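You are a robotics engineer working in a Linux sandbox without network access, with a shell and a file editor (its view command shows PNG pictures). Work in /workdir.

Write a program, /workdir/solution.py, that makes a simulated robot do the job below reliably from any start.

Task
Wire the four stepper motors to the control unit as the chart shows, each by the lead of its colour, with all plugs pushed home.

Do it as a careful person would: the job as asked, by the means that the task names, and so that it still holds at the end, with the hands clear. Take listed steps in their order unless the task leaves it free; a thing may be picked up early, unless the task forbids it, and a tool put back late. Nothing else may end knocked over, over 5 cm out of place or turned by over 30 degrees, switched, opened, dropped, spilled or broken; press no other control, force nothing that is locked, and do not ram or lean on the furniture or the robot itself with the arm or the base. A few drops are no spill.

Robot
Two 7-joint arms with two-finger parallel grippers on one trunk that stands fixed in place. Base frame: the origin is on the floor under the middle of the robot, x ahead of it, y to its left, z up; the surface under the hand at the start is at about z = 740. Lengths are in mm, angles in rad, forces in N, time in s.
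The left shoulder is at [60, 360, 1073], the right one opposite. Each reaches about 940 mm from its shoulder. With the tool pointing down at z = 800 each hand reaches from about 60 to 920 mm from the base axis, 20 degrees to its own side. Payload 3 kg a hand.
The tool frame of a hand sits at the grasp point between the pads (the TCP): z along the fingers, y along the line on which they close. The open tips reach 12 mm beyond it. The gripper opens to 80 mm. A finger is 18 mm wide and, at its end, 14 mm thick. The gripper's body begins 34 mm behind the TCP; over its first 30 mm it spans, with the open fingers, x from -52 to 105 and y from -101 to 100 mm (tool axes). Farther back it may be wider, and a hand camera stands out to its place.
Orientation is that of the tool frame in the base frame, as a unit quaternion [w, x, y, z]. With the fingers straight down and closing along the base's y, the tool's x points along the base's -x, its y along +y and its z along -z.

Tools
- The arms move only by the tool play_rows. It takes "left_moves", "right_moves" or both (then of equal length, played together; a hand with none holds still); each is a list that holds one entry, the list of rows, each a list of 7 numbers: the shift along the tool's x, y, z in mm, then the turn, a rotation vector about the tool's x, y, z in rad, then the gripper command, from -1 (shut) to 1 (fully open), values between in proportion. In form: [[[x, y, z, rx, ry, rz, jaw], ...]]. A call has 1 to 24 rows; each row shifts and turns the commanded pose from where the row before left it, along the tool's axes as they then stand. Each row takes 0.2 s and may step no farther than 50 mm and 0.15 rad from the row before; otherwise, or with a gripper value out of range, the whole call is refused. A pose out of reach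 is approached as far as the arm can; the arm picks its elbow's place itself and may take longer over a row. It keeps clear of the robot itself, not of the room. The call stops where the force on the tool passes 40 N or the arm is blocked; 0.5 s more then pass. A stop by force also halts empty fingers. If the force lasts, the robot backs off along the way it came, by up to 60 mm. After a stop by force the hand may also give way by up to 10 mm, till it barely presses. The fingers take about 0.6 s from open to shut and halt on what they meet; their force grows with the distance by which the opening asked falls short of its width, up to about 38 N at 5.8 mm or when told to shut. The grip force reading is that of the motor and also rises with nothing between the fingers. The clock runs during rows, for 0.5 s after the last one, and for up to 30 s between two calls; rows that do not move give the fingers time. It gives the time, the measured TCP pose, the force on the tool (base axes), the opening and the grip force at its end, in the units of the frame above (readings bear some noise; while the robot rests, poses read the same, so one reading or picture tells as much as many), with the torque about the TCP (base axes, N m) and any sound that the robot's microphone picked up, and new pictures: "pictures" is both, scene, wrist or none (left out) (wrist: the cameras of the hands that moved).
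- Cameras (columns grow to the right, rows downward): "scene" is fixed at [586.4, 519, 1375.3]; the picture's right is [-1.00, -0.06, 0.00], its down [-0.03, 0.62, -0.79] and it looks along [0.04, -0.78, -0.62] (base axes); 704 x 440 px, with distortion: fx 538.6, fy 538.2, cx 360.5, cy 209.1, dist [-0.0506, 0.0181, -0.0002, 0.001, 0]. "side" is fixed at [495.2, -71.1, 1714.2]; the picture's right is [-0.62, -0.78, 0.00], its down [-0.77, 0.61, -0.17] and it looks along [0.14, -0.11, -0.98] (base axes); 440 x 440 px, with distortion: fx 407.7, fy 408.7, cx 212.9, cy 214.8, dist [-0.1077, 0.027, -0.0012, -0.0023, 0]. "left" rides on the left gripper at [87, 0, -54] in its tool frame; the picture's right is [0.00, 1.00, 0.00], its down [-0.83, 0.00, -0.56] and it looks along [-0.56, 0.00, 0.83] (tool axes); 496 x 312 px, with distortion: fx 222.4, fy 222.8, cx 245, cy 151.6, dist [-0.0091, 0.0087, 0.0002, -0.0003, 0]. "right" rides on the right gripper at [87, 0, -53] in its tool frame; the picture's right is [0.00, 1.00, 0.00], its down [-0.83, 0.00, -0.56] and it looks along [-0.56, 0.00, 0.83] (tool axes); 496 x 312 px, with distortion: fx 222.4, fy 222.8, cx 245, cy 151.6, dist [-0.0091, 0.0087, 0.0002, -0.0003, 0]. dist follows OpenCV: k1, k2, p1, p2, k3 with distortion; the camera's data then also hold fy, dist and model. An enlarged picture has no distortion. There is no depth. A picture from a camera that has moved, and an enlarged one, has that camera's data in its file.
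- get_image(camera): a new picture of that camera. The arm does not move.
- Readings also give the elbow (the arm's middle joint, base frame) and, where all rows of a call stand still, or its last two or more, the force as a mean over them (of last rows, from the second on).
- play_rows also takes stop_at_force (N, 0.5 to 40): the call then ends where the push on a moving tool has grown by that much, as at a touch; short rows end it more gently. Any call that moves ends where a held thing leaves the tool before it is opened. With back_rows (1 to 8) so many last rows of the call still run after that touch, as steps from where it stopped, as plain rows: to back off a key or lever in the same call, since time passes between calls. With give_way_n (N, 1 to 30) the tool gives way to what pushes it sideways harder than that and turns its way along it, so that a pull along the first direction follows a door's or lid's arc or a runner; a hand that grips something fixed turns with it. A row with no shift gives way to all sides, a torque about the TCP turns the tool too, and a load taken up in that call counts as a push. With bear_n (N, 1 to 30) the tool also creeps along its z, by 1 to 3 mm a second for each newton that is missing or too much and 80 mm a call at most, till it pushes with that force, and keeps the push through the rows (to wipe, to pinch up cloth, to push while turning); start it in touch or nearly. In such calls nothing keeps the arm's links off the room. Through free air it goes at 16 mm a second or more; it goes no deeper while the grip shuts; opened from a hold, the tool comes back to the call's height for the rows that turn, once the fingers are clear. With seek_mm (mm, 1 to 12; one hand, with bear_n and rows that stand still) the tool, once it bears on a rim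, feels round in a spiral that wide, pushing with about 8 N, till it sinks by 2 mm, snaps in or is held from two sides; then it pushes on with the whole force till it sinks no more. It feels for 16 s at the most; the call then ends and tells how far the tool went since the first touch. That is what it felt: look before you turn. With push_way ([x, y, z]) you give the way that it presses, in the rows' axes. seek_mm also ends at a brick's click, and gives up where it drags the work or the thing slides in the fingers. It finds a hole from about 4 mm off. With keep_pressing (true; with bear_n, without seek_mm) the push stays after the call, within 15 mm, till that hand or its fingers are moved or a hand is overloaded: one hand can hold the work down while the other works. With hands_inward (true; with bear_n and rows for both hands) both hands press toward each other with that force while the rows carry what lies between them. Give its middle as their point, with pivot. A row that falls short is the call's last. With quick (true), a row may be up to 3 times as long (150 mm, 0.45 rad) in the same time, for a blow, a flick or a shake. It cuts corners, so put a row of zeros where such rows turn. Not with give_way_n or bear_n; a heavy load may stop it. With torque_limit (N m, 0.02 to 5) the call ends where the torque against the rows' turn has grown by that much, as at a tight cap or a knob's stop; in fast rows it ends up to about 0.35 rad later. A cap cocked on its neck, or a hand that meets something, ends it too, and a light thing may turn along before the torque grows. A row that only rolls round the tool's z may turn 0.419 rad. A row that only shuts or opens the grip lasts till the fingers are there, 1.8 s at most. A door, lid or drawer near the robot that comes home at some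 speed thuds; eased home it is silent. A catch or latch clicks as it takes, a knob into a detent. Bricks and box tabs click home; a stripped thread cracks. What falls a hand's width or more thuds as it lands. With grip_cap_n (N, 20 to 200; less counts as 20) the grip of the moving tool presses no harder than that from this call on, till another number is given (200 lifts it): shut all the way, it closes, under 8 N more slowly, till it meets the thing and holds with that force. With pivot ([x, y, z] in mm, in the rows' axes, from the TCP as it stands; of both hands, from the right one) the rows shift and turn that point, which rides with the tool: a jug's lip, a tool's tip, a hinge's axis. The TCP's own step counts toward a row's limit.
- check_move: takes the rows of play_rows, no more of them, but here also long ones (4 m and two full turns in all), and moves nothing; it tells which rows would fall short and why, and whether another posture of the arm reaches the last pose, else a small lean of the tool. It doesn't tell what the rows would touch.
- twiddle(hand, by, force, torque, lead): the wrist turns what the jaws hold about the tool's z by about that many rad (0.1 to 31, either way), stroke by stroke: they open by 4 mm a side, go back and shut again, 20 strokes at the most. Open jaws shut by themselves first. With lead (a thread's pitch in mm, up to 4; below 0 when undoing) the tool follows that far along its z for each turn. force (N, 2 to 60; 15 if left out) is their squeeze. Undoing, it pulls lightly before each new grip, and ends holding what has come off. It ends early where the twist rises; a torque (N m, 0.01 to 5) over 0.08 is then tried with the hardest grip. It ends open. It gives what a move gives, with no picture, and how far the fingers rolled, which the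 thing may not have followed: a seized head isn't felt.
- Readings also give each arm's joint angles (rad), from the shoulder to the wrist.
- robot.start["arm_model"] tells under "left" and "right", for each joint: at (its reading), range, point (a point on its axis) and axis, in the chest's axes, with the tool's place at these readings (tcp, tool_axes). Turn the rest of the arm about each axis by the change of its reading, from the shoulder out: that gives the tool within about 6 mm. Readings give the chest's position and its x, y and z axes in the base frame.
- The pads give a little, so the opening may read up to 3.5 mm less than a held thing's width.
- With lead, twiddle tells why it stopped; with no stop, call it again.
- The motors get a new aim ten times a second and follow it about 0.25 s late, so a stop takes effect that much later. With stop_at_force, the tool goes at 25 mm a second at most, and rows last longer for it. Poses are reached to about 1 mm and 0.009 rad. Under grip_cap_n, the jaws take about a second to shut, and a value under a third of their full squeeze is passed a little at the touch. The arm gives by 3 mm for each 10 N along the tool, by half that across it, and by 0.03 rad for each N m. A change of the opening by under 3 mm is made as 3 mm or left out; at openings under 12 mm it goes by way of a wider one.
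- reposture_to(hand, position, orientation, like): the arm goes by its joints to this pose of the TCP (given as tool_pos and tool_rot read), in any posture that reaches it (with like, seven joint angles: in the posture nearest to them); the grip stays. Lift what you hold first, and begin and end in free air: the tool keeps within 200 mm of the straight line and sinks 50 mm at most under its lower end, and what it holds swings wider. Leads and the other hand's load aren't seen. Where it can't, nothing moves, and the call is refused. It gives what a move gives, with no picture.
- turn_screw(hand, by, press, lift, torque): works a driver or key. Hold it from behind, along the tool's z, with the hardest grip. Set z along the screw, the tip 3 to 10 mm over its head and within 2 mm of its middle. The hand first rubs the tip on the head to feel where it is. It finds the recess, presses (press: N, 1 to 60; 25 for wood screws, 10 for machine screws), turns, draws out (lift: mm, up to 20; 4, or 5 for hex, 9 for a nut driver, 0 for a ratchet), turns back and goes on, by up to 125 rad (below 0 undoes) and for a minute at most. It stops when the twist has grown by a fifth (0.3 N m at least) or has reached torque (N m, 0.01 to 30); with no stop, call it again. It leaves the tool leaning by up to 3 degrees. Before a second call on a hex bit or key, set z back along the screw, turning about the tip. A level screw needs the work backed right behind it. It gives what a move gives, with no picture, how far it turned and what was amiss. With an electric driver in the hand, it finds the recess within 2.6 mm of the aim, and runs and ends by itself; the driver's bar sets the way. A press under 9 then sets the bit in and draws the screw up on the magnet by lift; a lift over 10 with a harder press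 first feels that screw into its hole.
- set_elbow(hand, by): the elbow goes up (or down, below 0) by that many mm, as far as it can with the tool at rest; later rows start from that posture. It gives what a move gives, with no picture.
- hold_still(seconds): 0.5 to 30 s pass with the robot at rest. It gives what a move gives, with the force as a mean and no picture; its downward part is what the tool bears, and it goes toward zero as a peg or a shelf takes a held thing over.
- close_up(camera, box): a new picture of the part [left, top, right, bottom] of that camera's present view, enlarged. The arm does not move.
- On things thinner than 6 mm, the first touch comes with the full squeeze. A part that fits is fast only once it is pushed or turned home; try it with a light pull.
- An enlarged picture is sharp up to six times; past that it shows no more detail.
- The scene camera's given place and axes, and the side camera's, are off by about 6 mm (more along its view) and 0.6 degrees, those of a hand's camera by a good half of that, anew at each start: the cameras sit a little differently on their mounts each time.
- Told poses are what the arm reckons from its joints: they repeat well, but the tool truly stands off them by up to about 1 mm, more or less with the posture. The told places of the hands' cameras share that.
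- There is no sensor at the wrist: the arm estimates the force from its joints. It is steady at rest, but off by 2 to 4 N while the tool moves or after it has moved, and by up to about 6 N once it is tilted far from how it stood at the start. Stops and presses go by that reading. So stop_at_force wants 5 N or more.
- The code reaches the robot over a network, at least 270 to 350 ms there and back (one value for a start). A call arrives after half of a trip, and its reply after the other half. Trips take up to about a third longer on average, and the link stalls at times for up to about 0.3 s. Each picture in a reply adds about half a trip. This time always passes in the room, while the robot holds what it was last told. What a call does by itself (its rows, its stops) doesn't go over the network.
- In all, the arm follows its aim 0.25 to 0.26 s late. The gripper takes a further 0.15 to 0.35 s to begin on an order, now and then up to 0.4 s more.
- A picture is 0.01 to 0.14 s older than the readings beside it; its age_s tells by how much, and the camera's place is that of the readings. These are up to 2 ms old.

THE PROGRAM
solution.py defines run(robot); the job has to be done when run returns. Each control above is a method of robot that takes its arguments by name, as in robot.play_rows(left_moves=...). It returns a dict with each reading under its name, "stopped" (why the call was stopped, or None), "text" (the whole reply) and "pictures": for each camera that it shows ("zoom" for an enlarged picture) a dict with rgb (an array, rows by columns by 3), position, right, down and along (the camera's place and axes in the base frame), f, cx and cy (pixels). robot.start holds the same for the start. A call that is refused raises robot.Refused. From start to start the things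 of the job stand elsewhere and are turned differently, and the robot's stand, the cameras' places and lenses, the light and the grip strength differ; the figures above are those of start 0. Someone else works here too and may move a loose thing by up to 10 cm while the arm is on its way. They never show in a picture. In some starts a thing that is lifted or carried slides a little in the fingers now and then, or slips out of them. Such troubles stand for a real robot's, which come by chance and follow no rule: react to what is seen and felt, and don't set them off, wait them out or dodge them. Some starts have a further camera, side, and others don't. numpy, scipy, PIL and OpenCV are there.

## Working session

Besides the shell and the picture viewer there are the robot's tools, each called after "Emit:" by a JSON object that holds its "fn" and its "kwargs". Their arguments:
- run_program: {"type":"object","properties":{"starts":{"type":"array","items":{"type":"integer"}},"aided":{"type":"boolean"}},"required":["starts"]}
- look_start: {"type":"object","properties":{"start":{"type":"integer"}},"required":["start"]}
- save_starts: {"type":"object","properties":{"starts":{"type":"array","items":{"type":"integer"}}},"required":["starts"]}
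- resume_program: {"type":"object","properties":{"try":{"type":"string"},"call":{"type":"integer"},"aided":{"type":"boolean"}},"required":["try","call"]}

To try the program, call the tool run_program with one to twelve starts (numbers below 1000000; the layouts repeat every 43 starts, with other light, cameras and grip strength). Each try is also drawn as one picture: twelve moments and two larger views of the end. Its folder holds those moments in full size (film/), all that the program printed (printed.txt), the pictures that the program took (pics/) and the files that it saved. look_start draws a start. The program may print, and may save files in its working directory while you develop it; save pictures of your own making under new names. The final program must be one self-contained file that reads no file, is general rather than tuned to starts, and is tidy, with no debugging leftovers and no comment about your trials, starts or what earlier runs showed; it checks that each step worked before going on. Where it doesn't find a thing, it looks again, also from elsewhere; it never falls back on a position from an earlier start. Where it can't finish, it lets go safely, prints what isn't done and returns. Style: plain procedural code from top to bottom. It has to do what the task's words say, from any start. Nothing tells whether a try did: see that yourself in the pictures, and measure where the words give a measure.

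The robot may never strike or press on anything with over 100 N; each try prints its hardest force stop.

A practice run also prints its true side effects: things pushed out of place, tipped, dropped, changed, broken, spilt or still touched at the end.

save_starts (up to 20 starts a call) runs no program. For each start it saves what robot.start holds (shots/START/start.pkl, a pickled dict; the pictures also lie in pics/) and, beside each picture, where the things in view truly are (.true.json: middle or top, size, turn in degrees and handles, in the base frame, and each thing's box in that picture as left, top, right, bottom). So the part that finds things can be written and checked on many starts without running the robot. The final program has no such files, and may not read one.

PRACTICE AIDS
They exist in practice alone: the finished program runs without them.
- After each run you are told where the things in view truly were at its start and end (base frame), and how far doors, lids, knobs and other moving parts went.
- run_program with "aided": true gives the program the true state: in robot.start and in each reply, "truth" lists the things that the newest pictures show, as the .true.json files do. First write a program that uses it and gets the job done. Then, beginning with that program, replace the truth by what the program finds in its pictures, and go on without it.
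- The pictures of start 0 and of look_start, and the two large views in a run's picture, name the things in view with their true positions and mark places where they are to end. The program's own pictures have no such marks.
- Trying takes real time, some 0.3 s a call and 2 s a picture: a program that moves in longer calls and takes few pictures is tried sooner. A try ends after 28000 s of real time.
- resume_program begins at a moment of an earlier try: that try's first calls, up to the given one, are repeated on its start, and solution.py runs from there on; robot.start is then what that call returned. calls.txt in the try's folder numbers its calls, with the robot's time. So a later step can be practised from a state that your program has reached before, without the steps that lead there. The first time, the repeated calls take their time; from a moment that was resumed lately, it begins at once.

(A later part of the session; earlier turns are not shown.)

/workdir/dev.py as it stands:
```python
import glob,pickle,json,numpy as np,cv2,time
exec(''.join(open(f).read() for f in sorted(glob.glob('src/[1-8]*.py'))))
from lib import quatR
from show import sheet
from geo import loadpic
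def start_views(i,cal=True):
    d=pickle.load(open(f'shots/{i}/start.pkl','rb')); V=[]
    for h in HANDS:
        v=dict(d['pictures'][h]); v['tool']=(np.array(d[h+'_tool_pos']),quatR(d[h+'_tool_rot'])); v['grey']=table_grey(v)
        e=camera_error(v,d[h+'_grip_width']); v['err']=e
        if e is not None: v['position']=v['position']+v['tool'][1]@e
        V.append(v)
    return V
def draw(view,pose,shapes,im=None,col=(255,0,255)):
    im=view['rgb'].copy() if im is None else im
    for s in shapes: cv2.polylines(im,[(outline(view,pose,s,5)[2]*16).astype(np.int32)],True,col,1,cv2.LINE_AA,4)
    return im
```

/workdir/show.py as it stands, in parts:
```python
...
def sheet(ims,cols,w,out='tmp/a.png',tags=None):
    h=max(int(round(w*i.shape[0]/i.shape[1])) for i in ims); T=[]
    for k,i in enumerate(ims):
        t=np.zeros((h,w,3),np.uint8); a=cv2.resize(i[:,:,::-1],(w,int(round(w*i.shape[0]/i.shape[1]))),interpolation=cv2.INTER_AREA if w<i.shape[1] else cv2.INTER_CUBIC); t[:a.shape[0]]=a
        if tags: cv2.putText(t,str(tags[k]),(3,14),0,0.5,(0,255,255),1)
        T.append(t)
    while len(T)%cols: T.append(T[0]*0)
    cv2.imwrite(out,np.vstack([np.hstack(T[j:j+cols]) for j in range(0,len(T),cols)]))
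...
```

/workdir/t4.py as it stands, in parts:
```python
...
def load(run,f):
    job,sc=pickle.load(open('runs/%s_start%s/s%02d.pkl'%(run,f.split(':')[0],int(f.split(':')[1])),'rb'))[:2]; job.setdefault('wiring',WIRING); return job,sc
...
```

View /workdir/tmp/b.png

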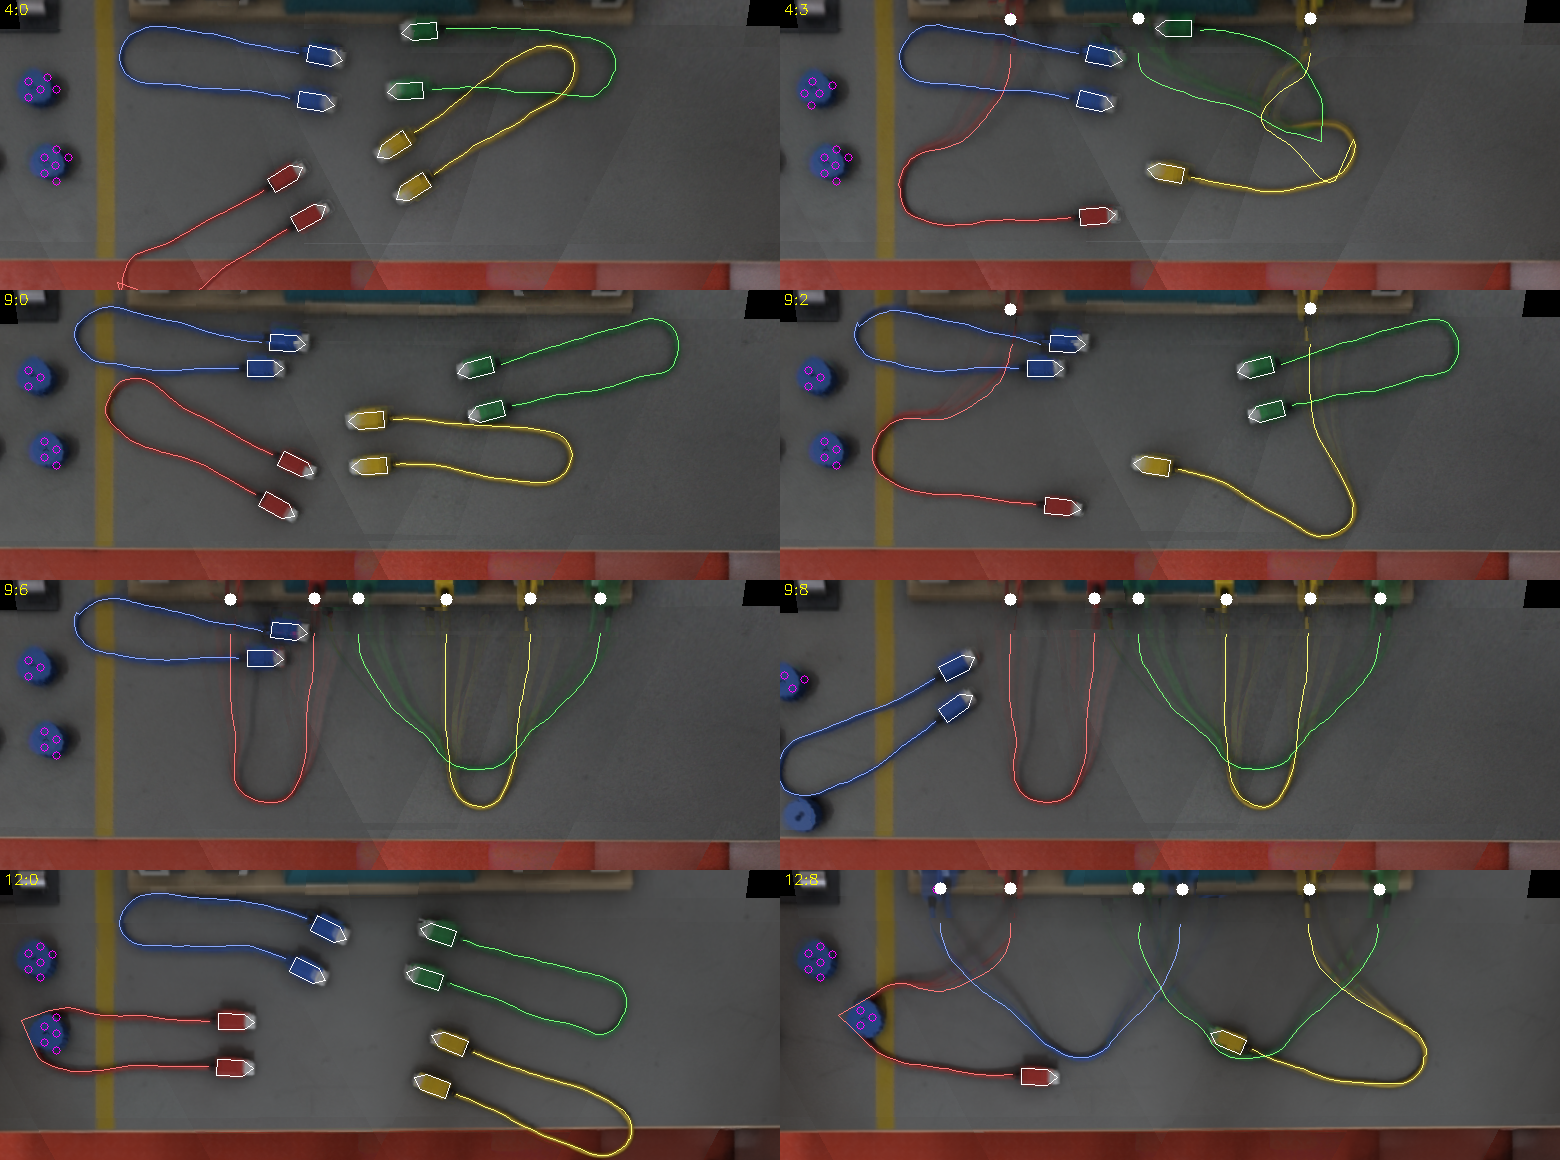

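Emit:
{"fn": "run_program", "kwargs": {"starts": [16,17,18,19,21,22,23,24,25,26,27,28]}}

```text
start 16: the program ran to its end; ended at 530 s after 297 calls; force stops 0; side effects: none; picture: runs/013_start16/film.png
truly, at the start (base frame, mm): red lead middle [571.0, 170.0, 742.0]; red plug middle [604.0, 57.0, 746.0], turned -153.0 degrees; red plug middle [645.0, 78.0, 746.0], turned -153.0 degrees; green lead middle [721.0, -251.0, 742.0]; green plug middle [704.0, -134.0, 746.0], turned -2.0 degrees; green plug middle [750.0, -136.0, 746.0], turned -3.0 degrees; blue lead middle [682.0, 49.0, 742.0]; blue plug middle [645.0, -66.0, 746.0], turned -178.0 degrees; blue plug middle [691.0, -65.0, 746.0], turned -178.0 degrees; yellow lead middle [610.0, -320.0, 742.0]; yellow plug middle [611.0, -202.0, 746.0], turned -12.0 degrees; yellow plug middle [656.0, -211.0, 746.0], turned -12.0 degrees; levelling nut middle [641.0, 248.0, 747.0], turned 0.0 degrees; levelling nut middle [713.0, 260.0, 747.0], turned 0.0 degrees; levelling nut middle [641.0, 323.0, 747.0], turned 0.0 degrees; linear bearing middle [789.0, 265.0, 751.0], turned -90.0 degrees
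truly, at the end (base frame, mm): red lead middle [659.0, 30.0, 760.0]; red plug middle [772.0, -14.0, 780.0], turned -90.0 degrees; red plug middle [772.0, 70.0, 780.0], turned -90.0 degrees; green lead middle [675.0, -180.0, 762.0]; green plug middle [772.0, -58.0, 780.0], turned -89.0 degrees; green plug middle [772.0, -300.0, 780.0], turned -90.0 degrees; blue lead middle [676.0, 23.0, 759.0]; blue plug middle [772.0, -102.0, 780.0], turned -90.0 degrees; blue plug middle [772.0, 140.0, 780.0], turned -89.0 degrees; yellow lead middle [659.0, -194.0, 759.0]; yellow plug middle [772.0, -146.0, 780.0], turned -90.0 degrees; yellow plug middle [772.0, -230.0, 780.0], turned -90.0 degrees; levelling nut middle [713.0, 260.0, 747.0], turned 0.0 degrees; levelling nut middle [641.0, 248.0, 747.0], turned 0.0 degrees; linear bearing middle [789.0, 265.0, 751.0], turned -90.0 degrees; linear bearing middle [831.0, 265.0, 751.0], turned -90.0 degrees
10 E Z M3 M2 Y X M1 M4

start 17: the program ran to its end; ended at 561 s after 296 calls; force stops 0; side effects: none; picture: runs/013_start17/film.png
truly, at the start (base frame, mm): red lead middle [589.0, 140.0, 742.0]; red plug middle [616.0, 25.0, 746.0], turned -156.0 degrees; red plug middle [658.0, 44.0, 746.0], turned -156.0 degrees; green lead middle [739.0, -296.0, 742.0]; green plug middle [706.0, -183.0, 746.0], turned 5.0 degrees; green plug middle [751.0, -178.0, 746.0], turned 5.0 degrees; blue lead middle [670.0, 93.0, 742.0]; blue plug middle [696.0, -25.0, 746.0], turned -146.0 degrees; blue plug middle [734.0, 0.0, 746.0], turned -146.0 degrees; yellow lead middle [667.0, -223.0, 742.0]; yellow plug middle [652.0, -109.0, 746.0], turned 2.0 degrees; yellow plug middle [698.0, -107.0, 746.0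], turned 2.0 degrees; levelling nut middle [641.0, 248.0, 747.0], turned 0.0 degrees; levelling nut middle [641.0, 323.0, 747.0], turned 0.0 degrees; levelling nut middle [713.0, 260.0, 747.0], turned 0.0 degrees; levelling nut middle [713.0, 335.0, 747.0], turned 0.0 degrees
truly, at the end (base frame, mm): red lead middle [660.0, 36.0, 759.0]; red plug middle [772.0, -14.0, 780.0], turned -89.0 degrees; red plug middle [772.0, 70.0, 780.0], turned -91.0 degrees; green lead middle [674.0, -179.0, 765.0]; green plug middle [772.0, -58.0, 780.0], turned -89.0 degrees; green plug middle [772.0, -300.0, 780.0], turned -90.0 degrees; blue lead middle [676.0, 25.0, 761.0]; blue plug middle [772.0, -102.0, 780.0], turned -90.0 degrees; blue plug middle [772.0, 140.0, 780.0], turned -89.0 degrees; yellow lead middle [659.0, -189.0, 760.0]; yellow plug middle [772.0, -146.0, 780.0], turned -90.0 degrees; yellow plug middle [772.0, -230.0, 780.0], turned -90.0 degrees; levelling nut middle [713.0, 260.0, 747.0], turned 0.0 degrees; levelling nut middle [641.0, 248.0, 747.0], turned 0.0 degrees; linear bearing middle [789.0, 265.0, 751.0], turned -90.0 degrees; linear bearing middle [831.0, 265.0, 751.0], turned -90.0 degrees
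10 X E Z M3 M2 Y M1 M4

start 18: the program ran to its end; ended at 826 s after 456 calls; force stops 0; side effects: none; picture: runs/013_start18/film.png
truly, at the start (base frame, mm): red lead middle [666.0, 147.0, 742.0]; red plug middle [609.0, 44.0, 746.0], turned 162.0 degrees; red plug middle [653.0, 30.0, 746.0], turned 162.0 degrees; green lead middle [720.0, -247.0, 743.0]; green plug middle [686.0, -134.0, 746.0], turned 5.0 degrees; green plug middle [732.0, -129.0, 747.0], turned 6.0 degrees; blue lead middle [765.0, 182.0, 763.0]; blue plug middle [703.0, 92.0, 747.0], turned 154.0 degrees; blue plug middle [744.0, 72.0, 746.0], turned 154.0 degrees; yellow lead middle [734.0, -150.0, 742.0]; yellow plug middle [702.0, -36.0, 746.0], turned 4.0 degrees; yellow plug middle [748.0, -33.0, 746.0], turned 4.0 degrees; levelling nut middle [641.0, 298.0, 747.0], turned 0.0 degrees; levelling nut middle [713.0, 310.0, 747.0], turned 0.0 degrees; levelling nut middle [641.0, 373.0, 747.0], turned 0.0 degrees
truly, at the end (base frame, mm): red lead middle [599.0, 137.0, 718.0]; red plug middle [548.0, 134.0, 553.0], turned 175.0 degrees; red plug middle [772.0, 120.0, 780.0], turned -91.0 degrees; green lead middle [684.0, -130.0, 753.0]; green plug middle [772.0, -8.0, 779.0], turned -88.0 degrees; green plug middle [772.0, -249.0, 779.0], turned -93.0 degrees; blue lead middle [679.0, 70.0, 766.0]; blue plug middle [772.0, -52.0, 780.0], turned -90.0 degrees; blue plug middle [772.0, 190.0, 780.0], turned -90.0 degrees; yellow lead middle [737.0, -138.0, 742.0]; yellow plug middle [733.0, -24.0, 746.0], turned -11.0 degrees; yellow plug middle [755.0, -22.0, 746.0], turned 2.0 degrees; levelling nut middle [641.0, 373.0, 747.0], turned 0.0 degrees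; levelling nut middle [641.0, 298.0, 747.0], turned 0.0 degrees; wiring chart middle [1000.0, -94.0, 873.0], turned -98.0 degrees; levelling nut middle [713.0, 385.0, 747.0], turned 0.0 degrees
19 X M2 Y M3 Z

start 19: the program ran to its end; ended at 532 s after 294 calls; force stops 0; side effects: none; picture: runs/013_start19/film.png
truly, at the start (base frame, mm): red lead middle [615.0, 116.0, 742.0]; red plug middle [614.0, -1.0, 746.0], turned -169.0 degrees; red plug middle [659.0, 7.0, 746.0], turned -169.0 degrees; green lead middle [749.0, -256.0, 742.0]; green plug middle [697.0, -152.0, 746.0], turned 19.0 degrees; green plug middle [740.0, -137.0, 746.0], turned 19.0 degrees; blue lead middle [728.0, 178.0, 742.0]; blue plug middle [675.0, 73.0, 746.0], turned 165.0 degrees; blue plug middle [719.0, 61.0, 746.0], turned 165.0 degrees; yellow lead middle [546.0, -225.0, 741.0]; yellow plug middle [585.0, -114.0, 746.0], turned -31.0 degrees; yellow plug middle [624.0, -138.0, 746.0], turned -31.0 degrees; levelling nut middle [641.0, 298.0, 747.0], turned 0.0 degrees; levelling nut middle [641.0, 373.0, 747.0], turned 0.0 degrees; levelling nut middle [713.0, 310.0, 747.0], turned 0.0 degrees; levelling nut middle [713.0, 385.0, 747.0], turned 0.0 degrees
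truly, at the end (base frame, mm): red lead middle [660.0, 86.0, 759.0]; red plug middle [772.0, 36.0, 780.0], turned -90.0 degrees; red plug middle [772.0, 120.0, 780.0], turned -90.0 degrees; green lead middle [674.0, -127.0, 767.0]; green plug middle [772.0, -8.0, 780.0], turned -89.0 degrees; green plug middle [772.0, -250.0, 780.0], turned -90.0 degrees; blue lead middle [675.0, 69.0, 761.0]; blue plug middle [772.0, -51.0, 780.0], turned -92.0 degrees; blue plug middle [772.0, 190.0, 780.0], turned -90.0 degrees; yellow lead middle [660.0, -147.0, 761.0]; yellow plug middle [772.0, -96.0, 780.0], turned -90.0 degrees; yellow plug middle [772.0, -180.0, 780.0], turned -90.0 degrees; levelling nut middle [713.0, 310.0, 747.0], turned 0.0 degrees; levelling nut middle [641.0, 298.0, 747.0], turned 0.0 degrees; linear bearing middle [789.0, 315.0, 751.0], turned -90.0 degrees; linear bearing middle [831.0, 315.0, 751.0], turned -90.0 degrees
10 X E M3 Z M2 Y M4 M1

start 21: the program ran to its end; ended at 562 s after 314 calls; force stops 1, the hardest at 40 N; side effects: none; picture: runs/013_start21/film.png
truly, at the start (base frame, mm): red lead middle [602.0, 169.0, 742.0]; red plug middle [611.0, 51.0, 746.0], turned -164.0 degrees; red plug middle [655.0, 64.0, 746.0], turned -164.0 degrees; green lead middle [712.0, -236.0, 742.0]; green plug middle [704.0, -118.0, 746.0], turned -7.0 degrees; green plug middle [750.0, -124.0, 746.0], turned -7.0 degrees; blue lead middle [727.0, 114.0, 742.0]; blue plug middle [692.0, 1.0, 746.0], turned 174.0 degrees; blue plug middle [737.0, -4.0, 746.0], turned 174.0 degrees; yellow lead middle [615.0, -189.0, 742.0]; yellow plug middle [611.0, -71.0, 746.0], turned -9.0 degrees; yellow plug middle [656.0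, -78.0, 746.0], turned -9.0 degrees; levelling nut middle [641.0, 298.0, 747.0], turned 0.0 degrees; levelling nut middle [641.0, 373.0, 747.0], turned 0.0 degrees; levelling nut middle [713.0, 310.0, 747.0], turned 0.0 degrees
truly, at the end (base frame, mm): red lead middle [689.0, 127.0, 767.0]; red plug middle [772.0, 36.0, 780.0], turned -90.0 degrees; red plug middle [772.0, 120.0, 780.0], turned -89.0 degrees; green lead middle [674.0, -128.0, 764.0]; green plug middle [772.0, -8.0, 780.0], turned -89.0 degrees; green plug middle [772.0, -250.0, 780.0], turned -91.0 degrees; blue lead middle [675.0, 71.0, 762.0]; blue plug middle [772.0, -52.0, 780.0], turned -91.0 degrees; blue plug middle [772.0, 190.0, 780.0], turned -90.0 degrees; yellow lead middle [659.0, -144.0, 759.0]; yellow plug middle [772.0, -96.0, 780.0], turned -90.0 degrees; yellow plug middle [772.0, -180.0, 780.0], turned -90.0 degrees; levelling nut middle [713.0, 310.0, 747.0], turned 0.0 degrees; levelling nut middle [641.0, 298.0, 747.0], turned 0.0 degrees; linear bearing middle [789.0, 315.0, 751.0], turned -90.0 degrees; linear bearing middle [831.0, 315.0, 751.0], turned -90.0 degrees
11 X E M2 Y M3 Z M1 M4

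start 22: the program ran to its end; ended at 615 s after 312 calls; force stops 0; side effects: none; picture: runs/013_start22/film.png
truly, at the start (base frame, mm): red lead middle [619.0, 210.0, 747.0]; red plug middle [586.0, 95.0, 746.0], turned 172.0 degrees; red plug middle [629.0, 95.0, 746.0], turned 172.0 degrees; green lead middle [754.0, -255.0, 742.0]; green plug middle [699.0, -157.0, 746.0], turned 29.0 degrees; green plug middle [739.0, -135.0, 746.0], turned 29.0 degrees; blue lead middle [685.0, 119.0, 742.0]; blue plug middle [656.0, 9.0, 746.0], turned 178.0 degrees; blue plug middle [688.0, -1.0, 746.0], turned 173.0 degrees; yellow lead middle [638.0, -191.0, 742.0]; yellow plug middle [585.0, -85.0, 746.0], turned 15.0 degrees; yellow plug middle [630.0, -73.0, 746.0], turned 15.0 degrees; levelling nut middle [641.0, 298.0, 747.0], turned 0.0 degrees; levelling nut middle [641.0, 373.0, 747.0], turned 0.0 degrees; levelling nut middle [713.0, 310.0, 747.0], turned 0.0 degrees; levelling nut middle [713.0, 385.0, 747.0], turned 0.0 degrees
truly, at the end (base frame, mm): red lead middle [660.0, 86.0, 759.0]; red plug middle [772.0, 36.0, 780.0], turned -90.0 degrees; red plug middle [772.0, 120.0, 780.0], turned -91.0 degrees; green lead middle [673.0, -133.0, 759.0]; green plug middle [772.0, -9.0, 780.0], turned -87.0 degrees; green plug middle [772.0, -249.0, 780.0], turned -91.0 degrees; blue lead middle [675.0, 69.0, 762.0]; blue plug middle [772.0, -52.0, 780.0], turned -91.0 degrees; blue plug middle [772.0, 190.0, 780.0], turned -89.0 degrees; yellow lead middle [661.0, -152.0, 759.0]; yellow plug middle [772.0, -96.0, 780.0], turned -90.0 degrees; yellow plug middle [772.0, -180.0, 780.0], turned -90.0 degrees; levelling nut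 middle [713.0, 310.0, 747.0], turned 0.0 degrees; levelling nut middle [641.0, 298.0, 747.0], turned 0.0 degrees; linear bearing middle [789.0, 315.0, 751.0], turned -90.0 degrees; linear bearing middle [831.0, 315.0, 751.0], turned -90.0 degrees
11 X M2 Y Z M3 E M1 M4

start 23: the program ran to its end; ended at 561 s after 313 calls; force stops 0; side effects: none; picture: runs/013_start23/film.png
truly, at the start (base frame, mm): red lead middle [654.0, 169.0, 742.0]; red plug middle [594.0, 68.0, 746.0], turned 160.0 degrees; red plug middle [637.0, 53.0, 746.0], turned 160.0 degrees; green lead middle [707.0, -261.0, 742.0]; green plug middle [710.0, -143.0, 746.0], turned -12.0 degrees; green plug middle [755.0, -153.0, 746.0], turned -12.0 degrees; blue lead middle [734.0, 193.0, 742.0]; blue plug middle [712.0, 77.0, 746.0], turned -180.0 degrees; blue plug middle [757.0, 78.0, 746.0], turned -180.0 degrees; yellow lead middle [674.0, -182.0, 744.0]; yellow plug middle [630.0, -75.0, 746.0], turned 17.0 degrees; yellow plug middle [674.0, -62.0, 746.0], turned 17.0 degrees; levelling nut middle [641.0, 298.0, 747.0], turned 0.0 degrees; levelling nut middle [641.0, 373.0, 747.0], turned 0.0 degrees; levelling nut middle [713.0, 310.0, 747.0], turned 0.0 degrees; levelling nut middle [713.0, 385.0, 747.0], turned 0.0 degrees
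truly, at the end (base frame, mm): red lead middle [660.0, 86.0, 759.0]; red plug middle [772.0, 36.0, 780.0], turned -90.0 degrees; red plug middle [772.0, 120.0, 780.0], turned -90.0 degrees; green lead middle [676.0, -131.0, 759.0]; green plug middle [771.0, -9.0, 780.0], turned -87.0 degrees; green plug middle [772.0, -250.0, 780.0], turned -91.0 degrees; blue lead middle [676.0, 68.0, 759.0]; blue plug middle [772.0, -52.0, 780.0], turned -91.0 degrees; blue plug middle [772.0, 190.0, 780.0], turned -89.0 degrees; yellow lead middle [659.0, -129.0, 762.0]; yellow plug middle [772.0, -96.0, 780.0], turned -90.0 degrees; yellow plug middle [772.0, -180.0, 780.0], turned -90.0 degrees; levelling nut middle [713.0, 310.0, 747.0], turned 0.0 degrees; levelling nut middle [641.0, 298.0, 747.0], turned 0.0 degrees; linear bearing middle [789.0, 315.0, 751.0], turned -90.0 degrees; linear bearing middle [831.0, 315.0, 751.0], turned -90.0 degrees
11 X M3 Z M2 Y E M4 M1

start 24: the program ran to its end; ended at 552 s after 316 calls; force stops 0; side effects: none; picture: runs/013_start24/film.png
truly, at the start (base frame, mm): red lead middle [647.0, 112.0, 745.0]; red plug middle [588.0, 13.0, 746.0], turned 162.0 degrees; red plug middle [630.0, -8.0, 746.0], turned 165.0 degrees; green lead middle [750.0, -268.0, 742.0]; green plug middle [711.0, -157.0, 746.0], turned 8.0 degrees; green plug middle [756.0, -150.0, 746.0], turned 8.0 degrees; blue lead middle [683.0, 120.0, 742.0]; blue plug middle [690.0, 3.0, 746.0], turned -167.0 degrees; blue plug middle [730.0, 11.0, 746.0], turned -167.0 degrees; yellow lead middle [624.0, -273.0, 742.0]; yellow plug middle [593.0, -159.0, 746.0], turned 4.0 degrees; yellow plug middle [639.0, -156.0, 746.0], turned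 4.0 degrees; levelling nut middle [641.0, 298.0, 747.0], turned 0.0 degrees; levelling nut middle [713.0, 310.0, 747.0], turned 0.0 degrees; levelling nut middle [641.0, 373.0, 747.0], turned 0.0 degrees; linear bearing middle [789.0, 315.0, 751.0], turned -90.0 degrees
truly, at the end (base frame, mm): red lead middle [660.0, 85.0, 760.0]; red plug middle [772.0, 36.0, 780.0], turned -89.0 degrees; red plug middle [771.0, 119.0, 780.0], turned -88.0 degrees; green lead middle [675.0, -129.0, 761.0]; green plug middle [772.0, -8.0, 780.0], turned -89.0 degrees; green plug middle [772.0, -250.0, 780.0], turned -91.0 degrees; blue lead middle [673.0, 68.0, 764.0]; blue plug middle [772.0, -52.0, 780.0], turned -91.0 degrees; blue plug middle [772.0, 189.0, 780.0], turned -87.0 degrees; yellow lead middle [659.0, -141.0, 761.0]; yellow plug middle [772.0, -96.0, 780.0], turned -89.0 degrees; yellow plug middle [772.0, -180.0, 780.0], turned -90.0 degrees; levelling nut middle [641.0, 298.0, 747.0], turned 0.0 degrees; levelling nut middle [713.0, 310.0, 747.0], turned 0.0 degrees; linear bearing middle [789.0, 315.0, 751.0], turned -90.0 degrees; linear bearing middle [831.0, 315.0, 751.0], turned -90.0 degrees
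11 X M3 Z M2 Y E M4 M1

start 25: the program ran to its end; ended at 632 s after 329 calls; force stops 0; side effects: none; picture: runs/013_start25/film.png
truly, at the start (base frame, mm): red lead middle [563.0, 155.0, 742.0]; red plug middle [595.0, 42.0, 746.0], turned -153.0 degrees; red plug middle [636.0, 62.0, 746.0], turned -153.0 degrees; green lead middle [723.0, -220.0, 742.0]; green plug middle [705.0, -103.0, 746.0], turned -2.0 degrees; green plug middle [751.0, -105.0, 746.0], turned -2.0 degrees; blue lead middle [682.0, 86.0, 742.0]; blue plug middle [674.0, -31.0, 746.0], turned -173.0 degrees; blue plug middle [720.0, -26.0, 746.0], turned -173.0 degrees; yellow lead middle [627.0, -315.0, 742.0]; yellow plug middle [614.0, -198.0, 746.0], turned -5.0 degrees; yellow plug middle [660.0, -202.0, 746.0], turned -5.0 degrees; levelling nut middle [641.0, 248.0, 747.0], turned 0.0 degrees; levelling nut middle [641.0, 323.0, 747.0], turned 0.0 degrees; levelling nut middle [713.0, 260.0, 747.0], turned 0.0 degrees; levelling nut middle [713.0, 335.0, 747.0], turned 0.0 degrees
truly, at the end (base frame, mm): red lead middle [659.0, 34.0, 760.0]; red plug middle [772.0, -14.0, 781.0], turned -89.0 degrees; red plug middle [772.0, 70.0, 780.0], turned -91.0 degrees; green lead middle [674.0, -179.0, 765.0]; green plug middle [772.0, -58.0, 780.0], turned -89.0 degrees; green plug middle [772.0, -300.0, 780.0], turned -90.0 degrees; blue lead middle [674.0, 19.0, 765.0]; blue plug middle [772.0, -102.0, 780.0], turned -90.0 degrees; blue plug middle [772.0, 139.0, 780.0], turned -88.0 degrees; yellow lead middle [659.0, -194.0, 760.0]; yellow plug middle [772.0, -146.0, 780.0], turned -90.0 degrees; yellow plug middle [772.0, -230.0, 780.0],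 turned -90.0 degrees; levelling nut middle [713.0, 260.0, 747.0], turned 0.0 degrees; levelling nut middle [641.0, 248.0, 747.0], turned 0.0 degrees; linear bearing middle [789.0, 265.0, 751.0], turned -90.0 degrees; linear bearing middle [831.0, 265.0, 751.0], turned -90.0 degrees
12 E X M3 Z M2 Y M4 M1

start 26: the program ran to its end; ended at 595 s after 325 calls; force stops 0; side effects: hb nut3 was pushed out of place; hb nut2 was pushed out of place; picture: runs/013_start26/film.png
truly, at the start (base frame, mm): red lead middle [647.0, 95.0, 742.0]; red plug middle [619.0, -19.0, 746.0], turned 178.0 degrees; red plug middle [665.0, -21.0, 746.0], turned 178.0 degrees; green lead middle [728.0, -238.0, 742.0]; green plug middle [711.0, -122.0, 746.0], turned -4.0 degrees; green plug middle [757.0, -121.0, 746.0], turned -5.0 degrees; blue lead middle [748.0, 134.0, 742.0]; blue plug middle [708.0, 23.0, 746.0], turned 172.0 degrees; blue plug middle [753.0, 16.0, 746.0], turned 171.0 degrees; yellow lead middle [641.0, -280.0, 742.0]; yellow plug middle [601.0, -159.0, 746.0], turned 16.0 degrees; yellow plug middle [646.0, -174.0, 746.0], turned 15.0 degrees; levelling nut middle [641.0, 248.0, 747.0], turned 0.0 degrees; levelling nut middle [713.0, 260.0, 747.0], turned 0.0 degrees; levelling nut middle [641.0, 323.0, 747.0], turned 0.0 degrees; levelling nut middle [713.0, 335.0, 747.0], turned 0.0 degrees
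truly, at the end (base frame, mm): red lead middle [659.0, 28.0, 759.0]; red plug middle [772.0, -14.0, 780.0], turned -89.0 degrees; red plug middle [772.0, 70.0, 780.0], turned -90.0 degrees; green lead middle [674.0, -178.0, 764.0]; green plug middle [772.0, -58.0, 780.0], turned -88.0 degrees; green plug middle [772.0, -300.0, 780.0], turned -91.0 degrees; blue lead middle [674.0, 19.0, 765.0]; blue plug middle [772.0, -102.0, 780.0], turned -90.0 degrees; blue plug middle [772.0, 140.0, 780.0], turned -90.0 degrees; yellow lead middle [659.0, -195.0, 759.0]; yellow plug middle [772.0, -146.0, 780.0], turned -89.0 degrees; yellow plug middle [772.0, -230.0, 780.0], turned -89.0 degrees; linear bearing middle [789.0, 265.0, 751.0], turned -90.0 degrees; levelling nut middle [583.0, 242.0, 747.0], turned 77.0 degrees; linear bearing middle [831.0, 265.0, 751.0], turned -90.0 degrees; bearing rack middle [810.0, 295.0, 743.0], turned -90.0 degrees
12 X E M2 Y M1 Z M3 M4

start 27: the program ran to its end; ended at 600 s after 314 calls; force stops 0; side effects: none; picture: runs/013_start27/film.png
truly, at the start (base frame, mm): red lead middle [605.0, 220.0, 742.0]; red plug middle [618.0, 103.0, 746.0], turned -162.0 degrees; red plug middle [662.0, 117.0, 746.0], turned -163.0 degrees; green lead middle [743.0, -218.0, 742.0]; green plug middle [697.0, -109.0, 746.0], turned 12.0 degrees; green plug middle [742.0, -100.0, 746.0], turned 12.0 degrees; blue lead middle [669.0, 122.0, 743.0]; blue plug middle [683.0, 5.0, 746.0], turned -161.0 degrees; blue plug middle [727.0, 20.0, 746.0], turned -161.0 degrees; yellow lead middle [563.0, -158.0, 742.0]; yellow plug middle [586.0, -42.0, 746.0], turned -22.0 degrees; yellow plug middle [629.0, -59.0,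 746.0], turned -23.0 degrees; levelling nut middle [641.0, 298.0, 747.0], turned 0.0 degrees; levelling nut middle [641.0, 373.0, 747.0], turned 0.0 degrees; levelling nut middle [713.0, 310.0, 747.0], turned 0.0 degrees
truly, at the end (base frame, mm): red lead middle [660.0, 85.0, 759.0]; red plug middle [772.0, 36.0, 780.0], turned -90.0 degrees; red plug middle [772.0, 120.0, 780.0], turned -90.0 degrees; green lead middle [674.0, -128.0, 762.0]; green plug middle [772.0, -8.0, 780.0], turned -89.0 degrees; green plug middle [772.0, -250.0, 780.0], turned -91.0 degrees; blue lead middle [674.0, 69.0, 763.0]; blue plug middle [772.0, -52.0, 780.0], turned -90.0 degrees; blue plug middle [772.0, 189.0, 780.0], turned -89.0 degrees; yellow lead middle [659.0, -144.0, 759.0]; yellow plug middle [772.0, -96.0, 780.0], turned -90.0 degrees; yellow plug middle [772.0, -180.0, 780.0], turned -89.0 degrees; levelling nut middle [713.0, 310.0, 747.0], turned 0.0 degrees; levelling nut middle [641.0, 298.0, 747.0], turned 0.0 degrees; linear bearing middle [789.0, 315.0, 751.0], turned -90.0 degrees; linear bearing middle [831.0, 315.0, 751.0], turned -90.0 degrees
11 E X M3 M2 Y Z M4 M1

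start 28: the program ran to its end; ended at 661 s after 351 calls; force stops 0; side effects: none; picture: runs/013_start28/film.png
truly, at the start (base frame, mm): red lead middle [568.0, 101.0, 742.0]; red plug middle [590.0, -15.0, 746.0], turned -158.0 degrees; red plug middle [633.0, 3.0, 746.0], turned -158.0 degrees; green lead middle [686.0, -168.0, 744.0]; green plug middle [692.0, -53.0, 746.0], turned -13.0 degrees; green plug middle [734.0, -58.0, 746.0], turned -15.0 degrees; blue lead middle [732.0, 143.0, 742.0]; blue plug middle [695.0, 31.0, 746.0], turned 173.0 degrees; blue plug middle [740.0, 25.0, 746.0], turned 173.0 degrees; yellow lead middle [616.0, -214.0, 743.0]; yellow plug middle [576.0, -101.0, 746.0], turned 10.0 degrees; yellow plug middle [616.0, -99.0, 747.0], turned 10.0 degrees; levelling nut middle [641.0, 298.0, 747.0], turned 0.0 degrees; levelling nut middle [713.0, 310.0, 747.0], turned 0.0 degrees; levelling nut middle [641.0, 373.0, 747.0], turned 0.0 degrees; linear bearing middle [789.0, 315.0, 751.0], turned -90.0 degrees
truly, at the end (base frame, mm): red lead middle [659.0, 84.0, 759.0]; red plug middle [772.0, 35.0, 780.0], turned -88.0 degrees; red plug middle [772.0, 120.0, 780.0], turned -91.0 degrees; green lead middle [675.0, -131.0, 760.0]; green plug middle [772.0, -8.0, 780.0], turned -89.0 degrees; green plug middle [772.0, -250.0, 780.0], turned -90.0 degrees; blue lead middle [674.0, 69.0, 762.0]; blue plug middle [772.0, -52.0, 780.0], turned -92.0 degrees; blue plug middle [772.0, 190.0, 780.0], turned -88.0 degrees; yellow lead middle [660.0, -145.0, 758.0]; yellow plug middle [772.0, -96.0, 780.0], turned -90.0 degrees; yellow plug middle [772.0, -180.0, 780.0], turned -89.0 degrees; levelling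 nut middle [713.0, 310.0, 747.0], turned 0.0 degrees; levelling nut middle [641.0, 298.0, 747.0], turned 0.0 degrees; linear bearing middle [789.0, 315.0, 751.0], turned -90.0 degrees; linear bearing middle [831.0, 315.0, 751.0], turned -90.0 degrees
13 E X M2 M3 Z Y M4 M1
```

```bash
cd /workdir; python3 lg.py 013 18 26:4-7 21 22:0-6 | cut -c1-210; python3 t4.py 013 18:0 18:2 18:6 18:10 26:4 26:6 22:0 28:0
```

```text
#### 18
0 plug red X left 10.7 | grasp 0.0 (-128 66 13|-108 -12 -0) | shut 15.4 34.9 ELBOW -42 seated 1.4
1 plug blue M3 left 24.0 | grasp 7.9 (-79 129 18|-119 -11 12) | STOP 101.0 (left hand): the held thing left the tool; HELD? [-15.    0.1  15.1] [-4.7 11.2 -3. ] 0.04 0.0 ELBOW -58 ELBOW -34
2 plug green Y right 22.6 ELBOW -36
3 plug green M2 right 23.9 | grasp 8.3 (-98 -105 17|97 -11 -8) | shut 15.4 34.9 seated 0.7
4 plug green Y right 0.3 | grasp 1.8 (-54 -91 13|-10 -11 0) | shut 15.4 34.9 seated 0.7
5 plug blue M3 left 57.1 | grasp 49.2 (-70 94 19|-93 -10 12) | down [0.7 0. 3.5] | shut 14.7 34.5 | push 4.0 True False [-1.3 0.2 -0.3] [-11.5 2.3 -0.1] | push 7.0 True False [-1. 0.2 -0.3] [-11. -0.6 -0.1] | p
6 plug blue Z left 4.1 | grasp 4.1 (-27 85 16|9 -18 -4) | shut 15.4 35.3 seated 1.3
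7 drag red M1 right 58.4 ELBOW -49 | pinch 2.4 | dragged 2.4 [ 1.7 0.9 -0.6] None
8 drag yellow E right 60.8 | down [1.7 0.7 6. ] | pinch 0.0
9 drag yellow E right 62.8 | down [ 2.6 -1.1 6.1] | pinch 0.0
10 drag yellow E right 62.4 | down [0.7 0.2 4.9] | pinch 0.0
11 drag yellow E right 60.8 | down [0.1 0.4 4.7] | pinch 0.0
12 drag yellow E right 55.4 | down [ 0.4 0.1 11.7] | pinch 0.0
13 drag yellow E right 54.7 ELBOW 42 | down [ 2.5 -1.3 5.9] | pinch 0.0
14 drag yellow E right 63.3 ELBOW 43 | down [1.1 0.3 6.1] | pinch 0.0
15 drag yellow E right 63.2 ELBOW 35 | down [ 2.2 0.8 32.8] | pinch 0.0
16 drag yellow E right 61.4 ELBOW 44 | down [-0. -0.5 10.1] | pinch 0.0
17 drag yellow E right 62.8 | down [ 2.1 -0.2 5.5] | pinch 0.0
18 plug yellow M4 right 75.1 | grasp 24.8 (-84 8 17|97 -0 -12) | down [ 0.4 0.7 12.1] | shut 24.0 0.0
19 plug yellow M4 right 82.9 | grasp 34.5 (-81 6 18|86 -5 -12) | down [1.4 0.1 3.3] | shut 4.4 35.2
#### 26
4 plug red M1 left 45.9 | grasp 1.2 (-164 65 13|-84 -12 -0) | enter [-13.2 0.3 -0.5] False -9.4 [-0.2 0.3 1.5] seek seated -0.4
5 plug blue M3 left 27.8 ELBOW -41 ELBOW -42
6 plug blue M3 left 36.1 ELBOW -42
7 drag blue M3 left 44.5 | pinch 2.4 | dragged 2.4 [ 1.1 -0.4 1.1] None
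#### 21
0 plug red X left 10.1 ELBOW 40 | grasp 0.2 (-130 97 12|-74 -12 -0) seated 1.0
1 plug yellow E right 10.2 ELBOW -47 | grasp 0.3 (-128 -50 12|81 -11 0) seated 1.2
2 plug green M2 right 19.9 | grasp 6.1 (-82 -89 16|72 -11 -8) seated 0.5
3 plug green Y right 4.4 ELBOW 51 | grasp 5.1 (-25 -81 14|-5 -17 4) seated 1.3
4 plug blue M3 left 24.2 | grasp 9.1 (-95 36 16|-86 -11 8) seated 0.1
5 drag blue Z left 13.4 | pinch 1.8 | dragged 1.8 [1. 0.3 0.7] None
6 plug blue Z left 3.5 ELBOW -45 | grasp 6.3 (-83 141 13|55 -4 -4) | STOP 345.0 (left hand): the force on the tool passed its limit at 40 N (the readings are from after the stop); | down [0.8 0.1 6.6] | shut 32
7 plug blue Z left 9.3 | grasp 14.4 (-83 141 13|55 -4 -4) ELBOW 40 | push 4.0 True False [-1.7 0.1 -0.4] [-28.2 4. 7. ] | push 7.0 True True [0.2 0.2 0. ] [-30.2 4. 7.5] seated 0.4 ELBOW 42
8 plug red M1 left 49.4 | grasp 5.6 (-113 134 12|-120 -12 -0) | down [-0. 0.2 3.6] ELBOW -33 seated -0.2
9 drag yellow M4 right 54.2 ELBOW -46 | pinch 2.6 | dragged 2.6 [ 0.8 0.3 -0.6] None
10 plug yellow M4 right 48.9 ELBOW -49 | grasp 4.0 (-130 -79 12|81 -11 0) seated -0.0
#### 22
0 plug red X left 14.8 ELBOW 50 | grasp 5.9 (-152 128 16|-100 -11 8) | shut 15.4 41.2 seated 1.6
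1 plug green M2 right 19.9 ELBOW -45 | grasp 7.0 (-84 -130 16|120 -5 -8) seated 0.6
2 plug green Y right 4.8 | grasp 4.9 (-27 -82 14|9 -24 -0) | shut 15.4 40.6 seated -0.3
3 plug blue M3 left 31.5 | grasp 28.9 (-125 41 13|-93 -11 -0) | down [ 1. 0. 12.4] | shut 22.1 0.2
4 drag blue M3 right 32.1 | pinch 2.2 | dragged 2.2 [-0.1 1.5 -0.1] None
5 plug blue Z left 17.1 | grasp 8.0 (-94 31 17|-77 -11 8) ELBOW -44 seated 1.3
6 plug blue M3 left 1.8 | grasp 2.3 (-138 42 13|-77 -12 -0) seated -0.2
```

View /workdir/tmp/a.png

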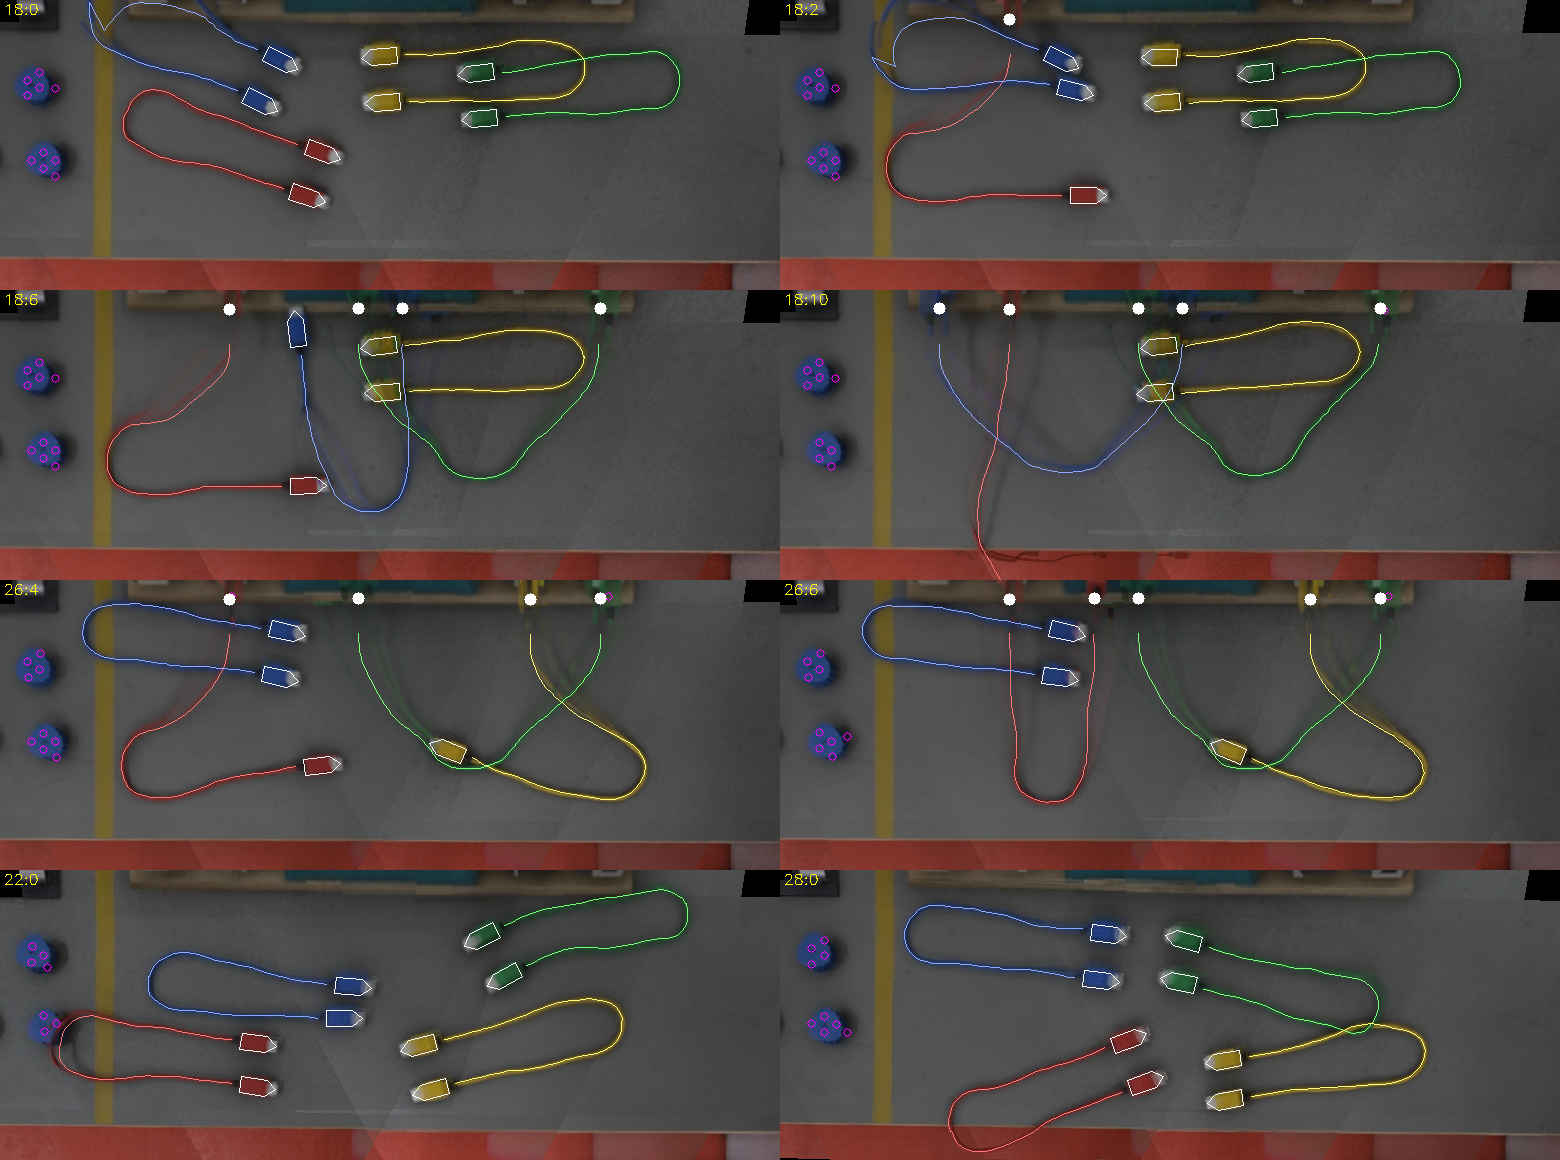

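```bash
cd /workdir && python3 - <<'E'
from t4 import *
ims=[]
for f in ('6:10','6:11'):
    job,sc=load('012',f)
    ims+=[sc['views'][1]['rgb'],sc['views'][4]['rgb']]
sheet(ims,2,700)
E
ls runs/012_start6/film; grep -n "STOP\|DO drag green" -A1 runs/012_start6/log.txt | cut -c1-330 | head -12
```

```text
00_0s.png
01_31s.png
02_69s.png
03_106s.png
04_151s.png
05_193s.png
06_272s.png
07_345s.png
08_485s.png
09_604s.png
10_801s.png
11_855s.png
139:DO drag green Y right 43.3
140-  down [-0.1 -0.3  0.2] [ 0.1 -1.3  1.2] 
--
143:  STOP 526.9 stopped in row 4 (right hand): the force on the tool passed its limit at 69 N (the readings are from after the stop); the commanded pose is now the measured one [('left', [-0.009, 0.049, 0.122, 2.288, -0.007, 0.859, 0.122], [567.5, 300.6, 965.9]), ('right', [0.663, 0.469, -0.297, 1.977, 0.239, 0.754, 0.213], [62
144:  STOP 529.4 stopped in row 3 (right hand): the force on the tool passed its limit at 54 N (the readings are from after the stop); the commanded pose is now the measured one [('left', [0.03, 0.094, 0.154, 2.236, -0.007, 0.876, 0.192], [574.7, 262.5, 963.1]), ('right', [0.634, 0.452, -0.309, 1.995, 0.229, 0.766, 0.178], [626.
145-== 10 t 538.3 X M3 Z M2 E M4
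--
148:  STOP 543.6 stopped in row 3 (right hand): the force on the tool passed its limit at 44 N (the readings are from after the stop); the commanded pose is now the measured one [('right', [0.443, 0.667, -0.283, 1.504, 0.243, 1.299, 0.093], [687.8, -205.2, 908.5])]
149-  elbow left 53 [0.143, 0.499, 0.361, 2.042, -0.435, 0.773, -0.606]
--
152:  STOP 552.7 stopped in row 6 (right hand): the force on the tool passed its limit at 46 N (the readings are from after the stop); the commanded pose is now the measured one [('left', [0.099, 0.391, 0.3, 2.061, -0.243, 0.833, -0.267], [587.6, 151.7, 881.5]), ('right', [0.524, 0.559, -0.267, 1.695, 0.23, 1.126, 0.154], [659.3
153:  STOP 555.2 stopped in row 3 (right hand): the force on the tool passed its limit at 61 N (the readings are from after the stop); the commanded pose is now the measured one [('left', [0.129, 0.4, 0.298, 2.019, -0.208, 0.866, -0.148], [590.6, 132.4, 889.6]), ('right', [0.513, 0.529, -0.272, 1.77, 0.225, 1.061, 0.134], [654.3
```

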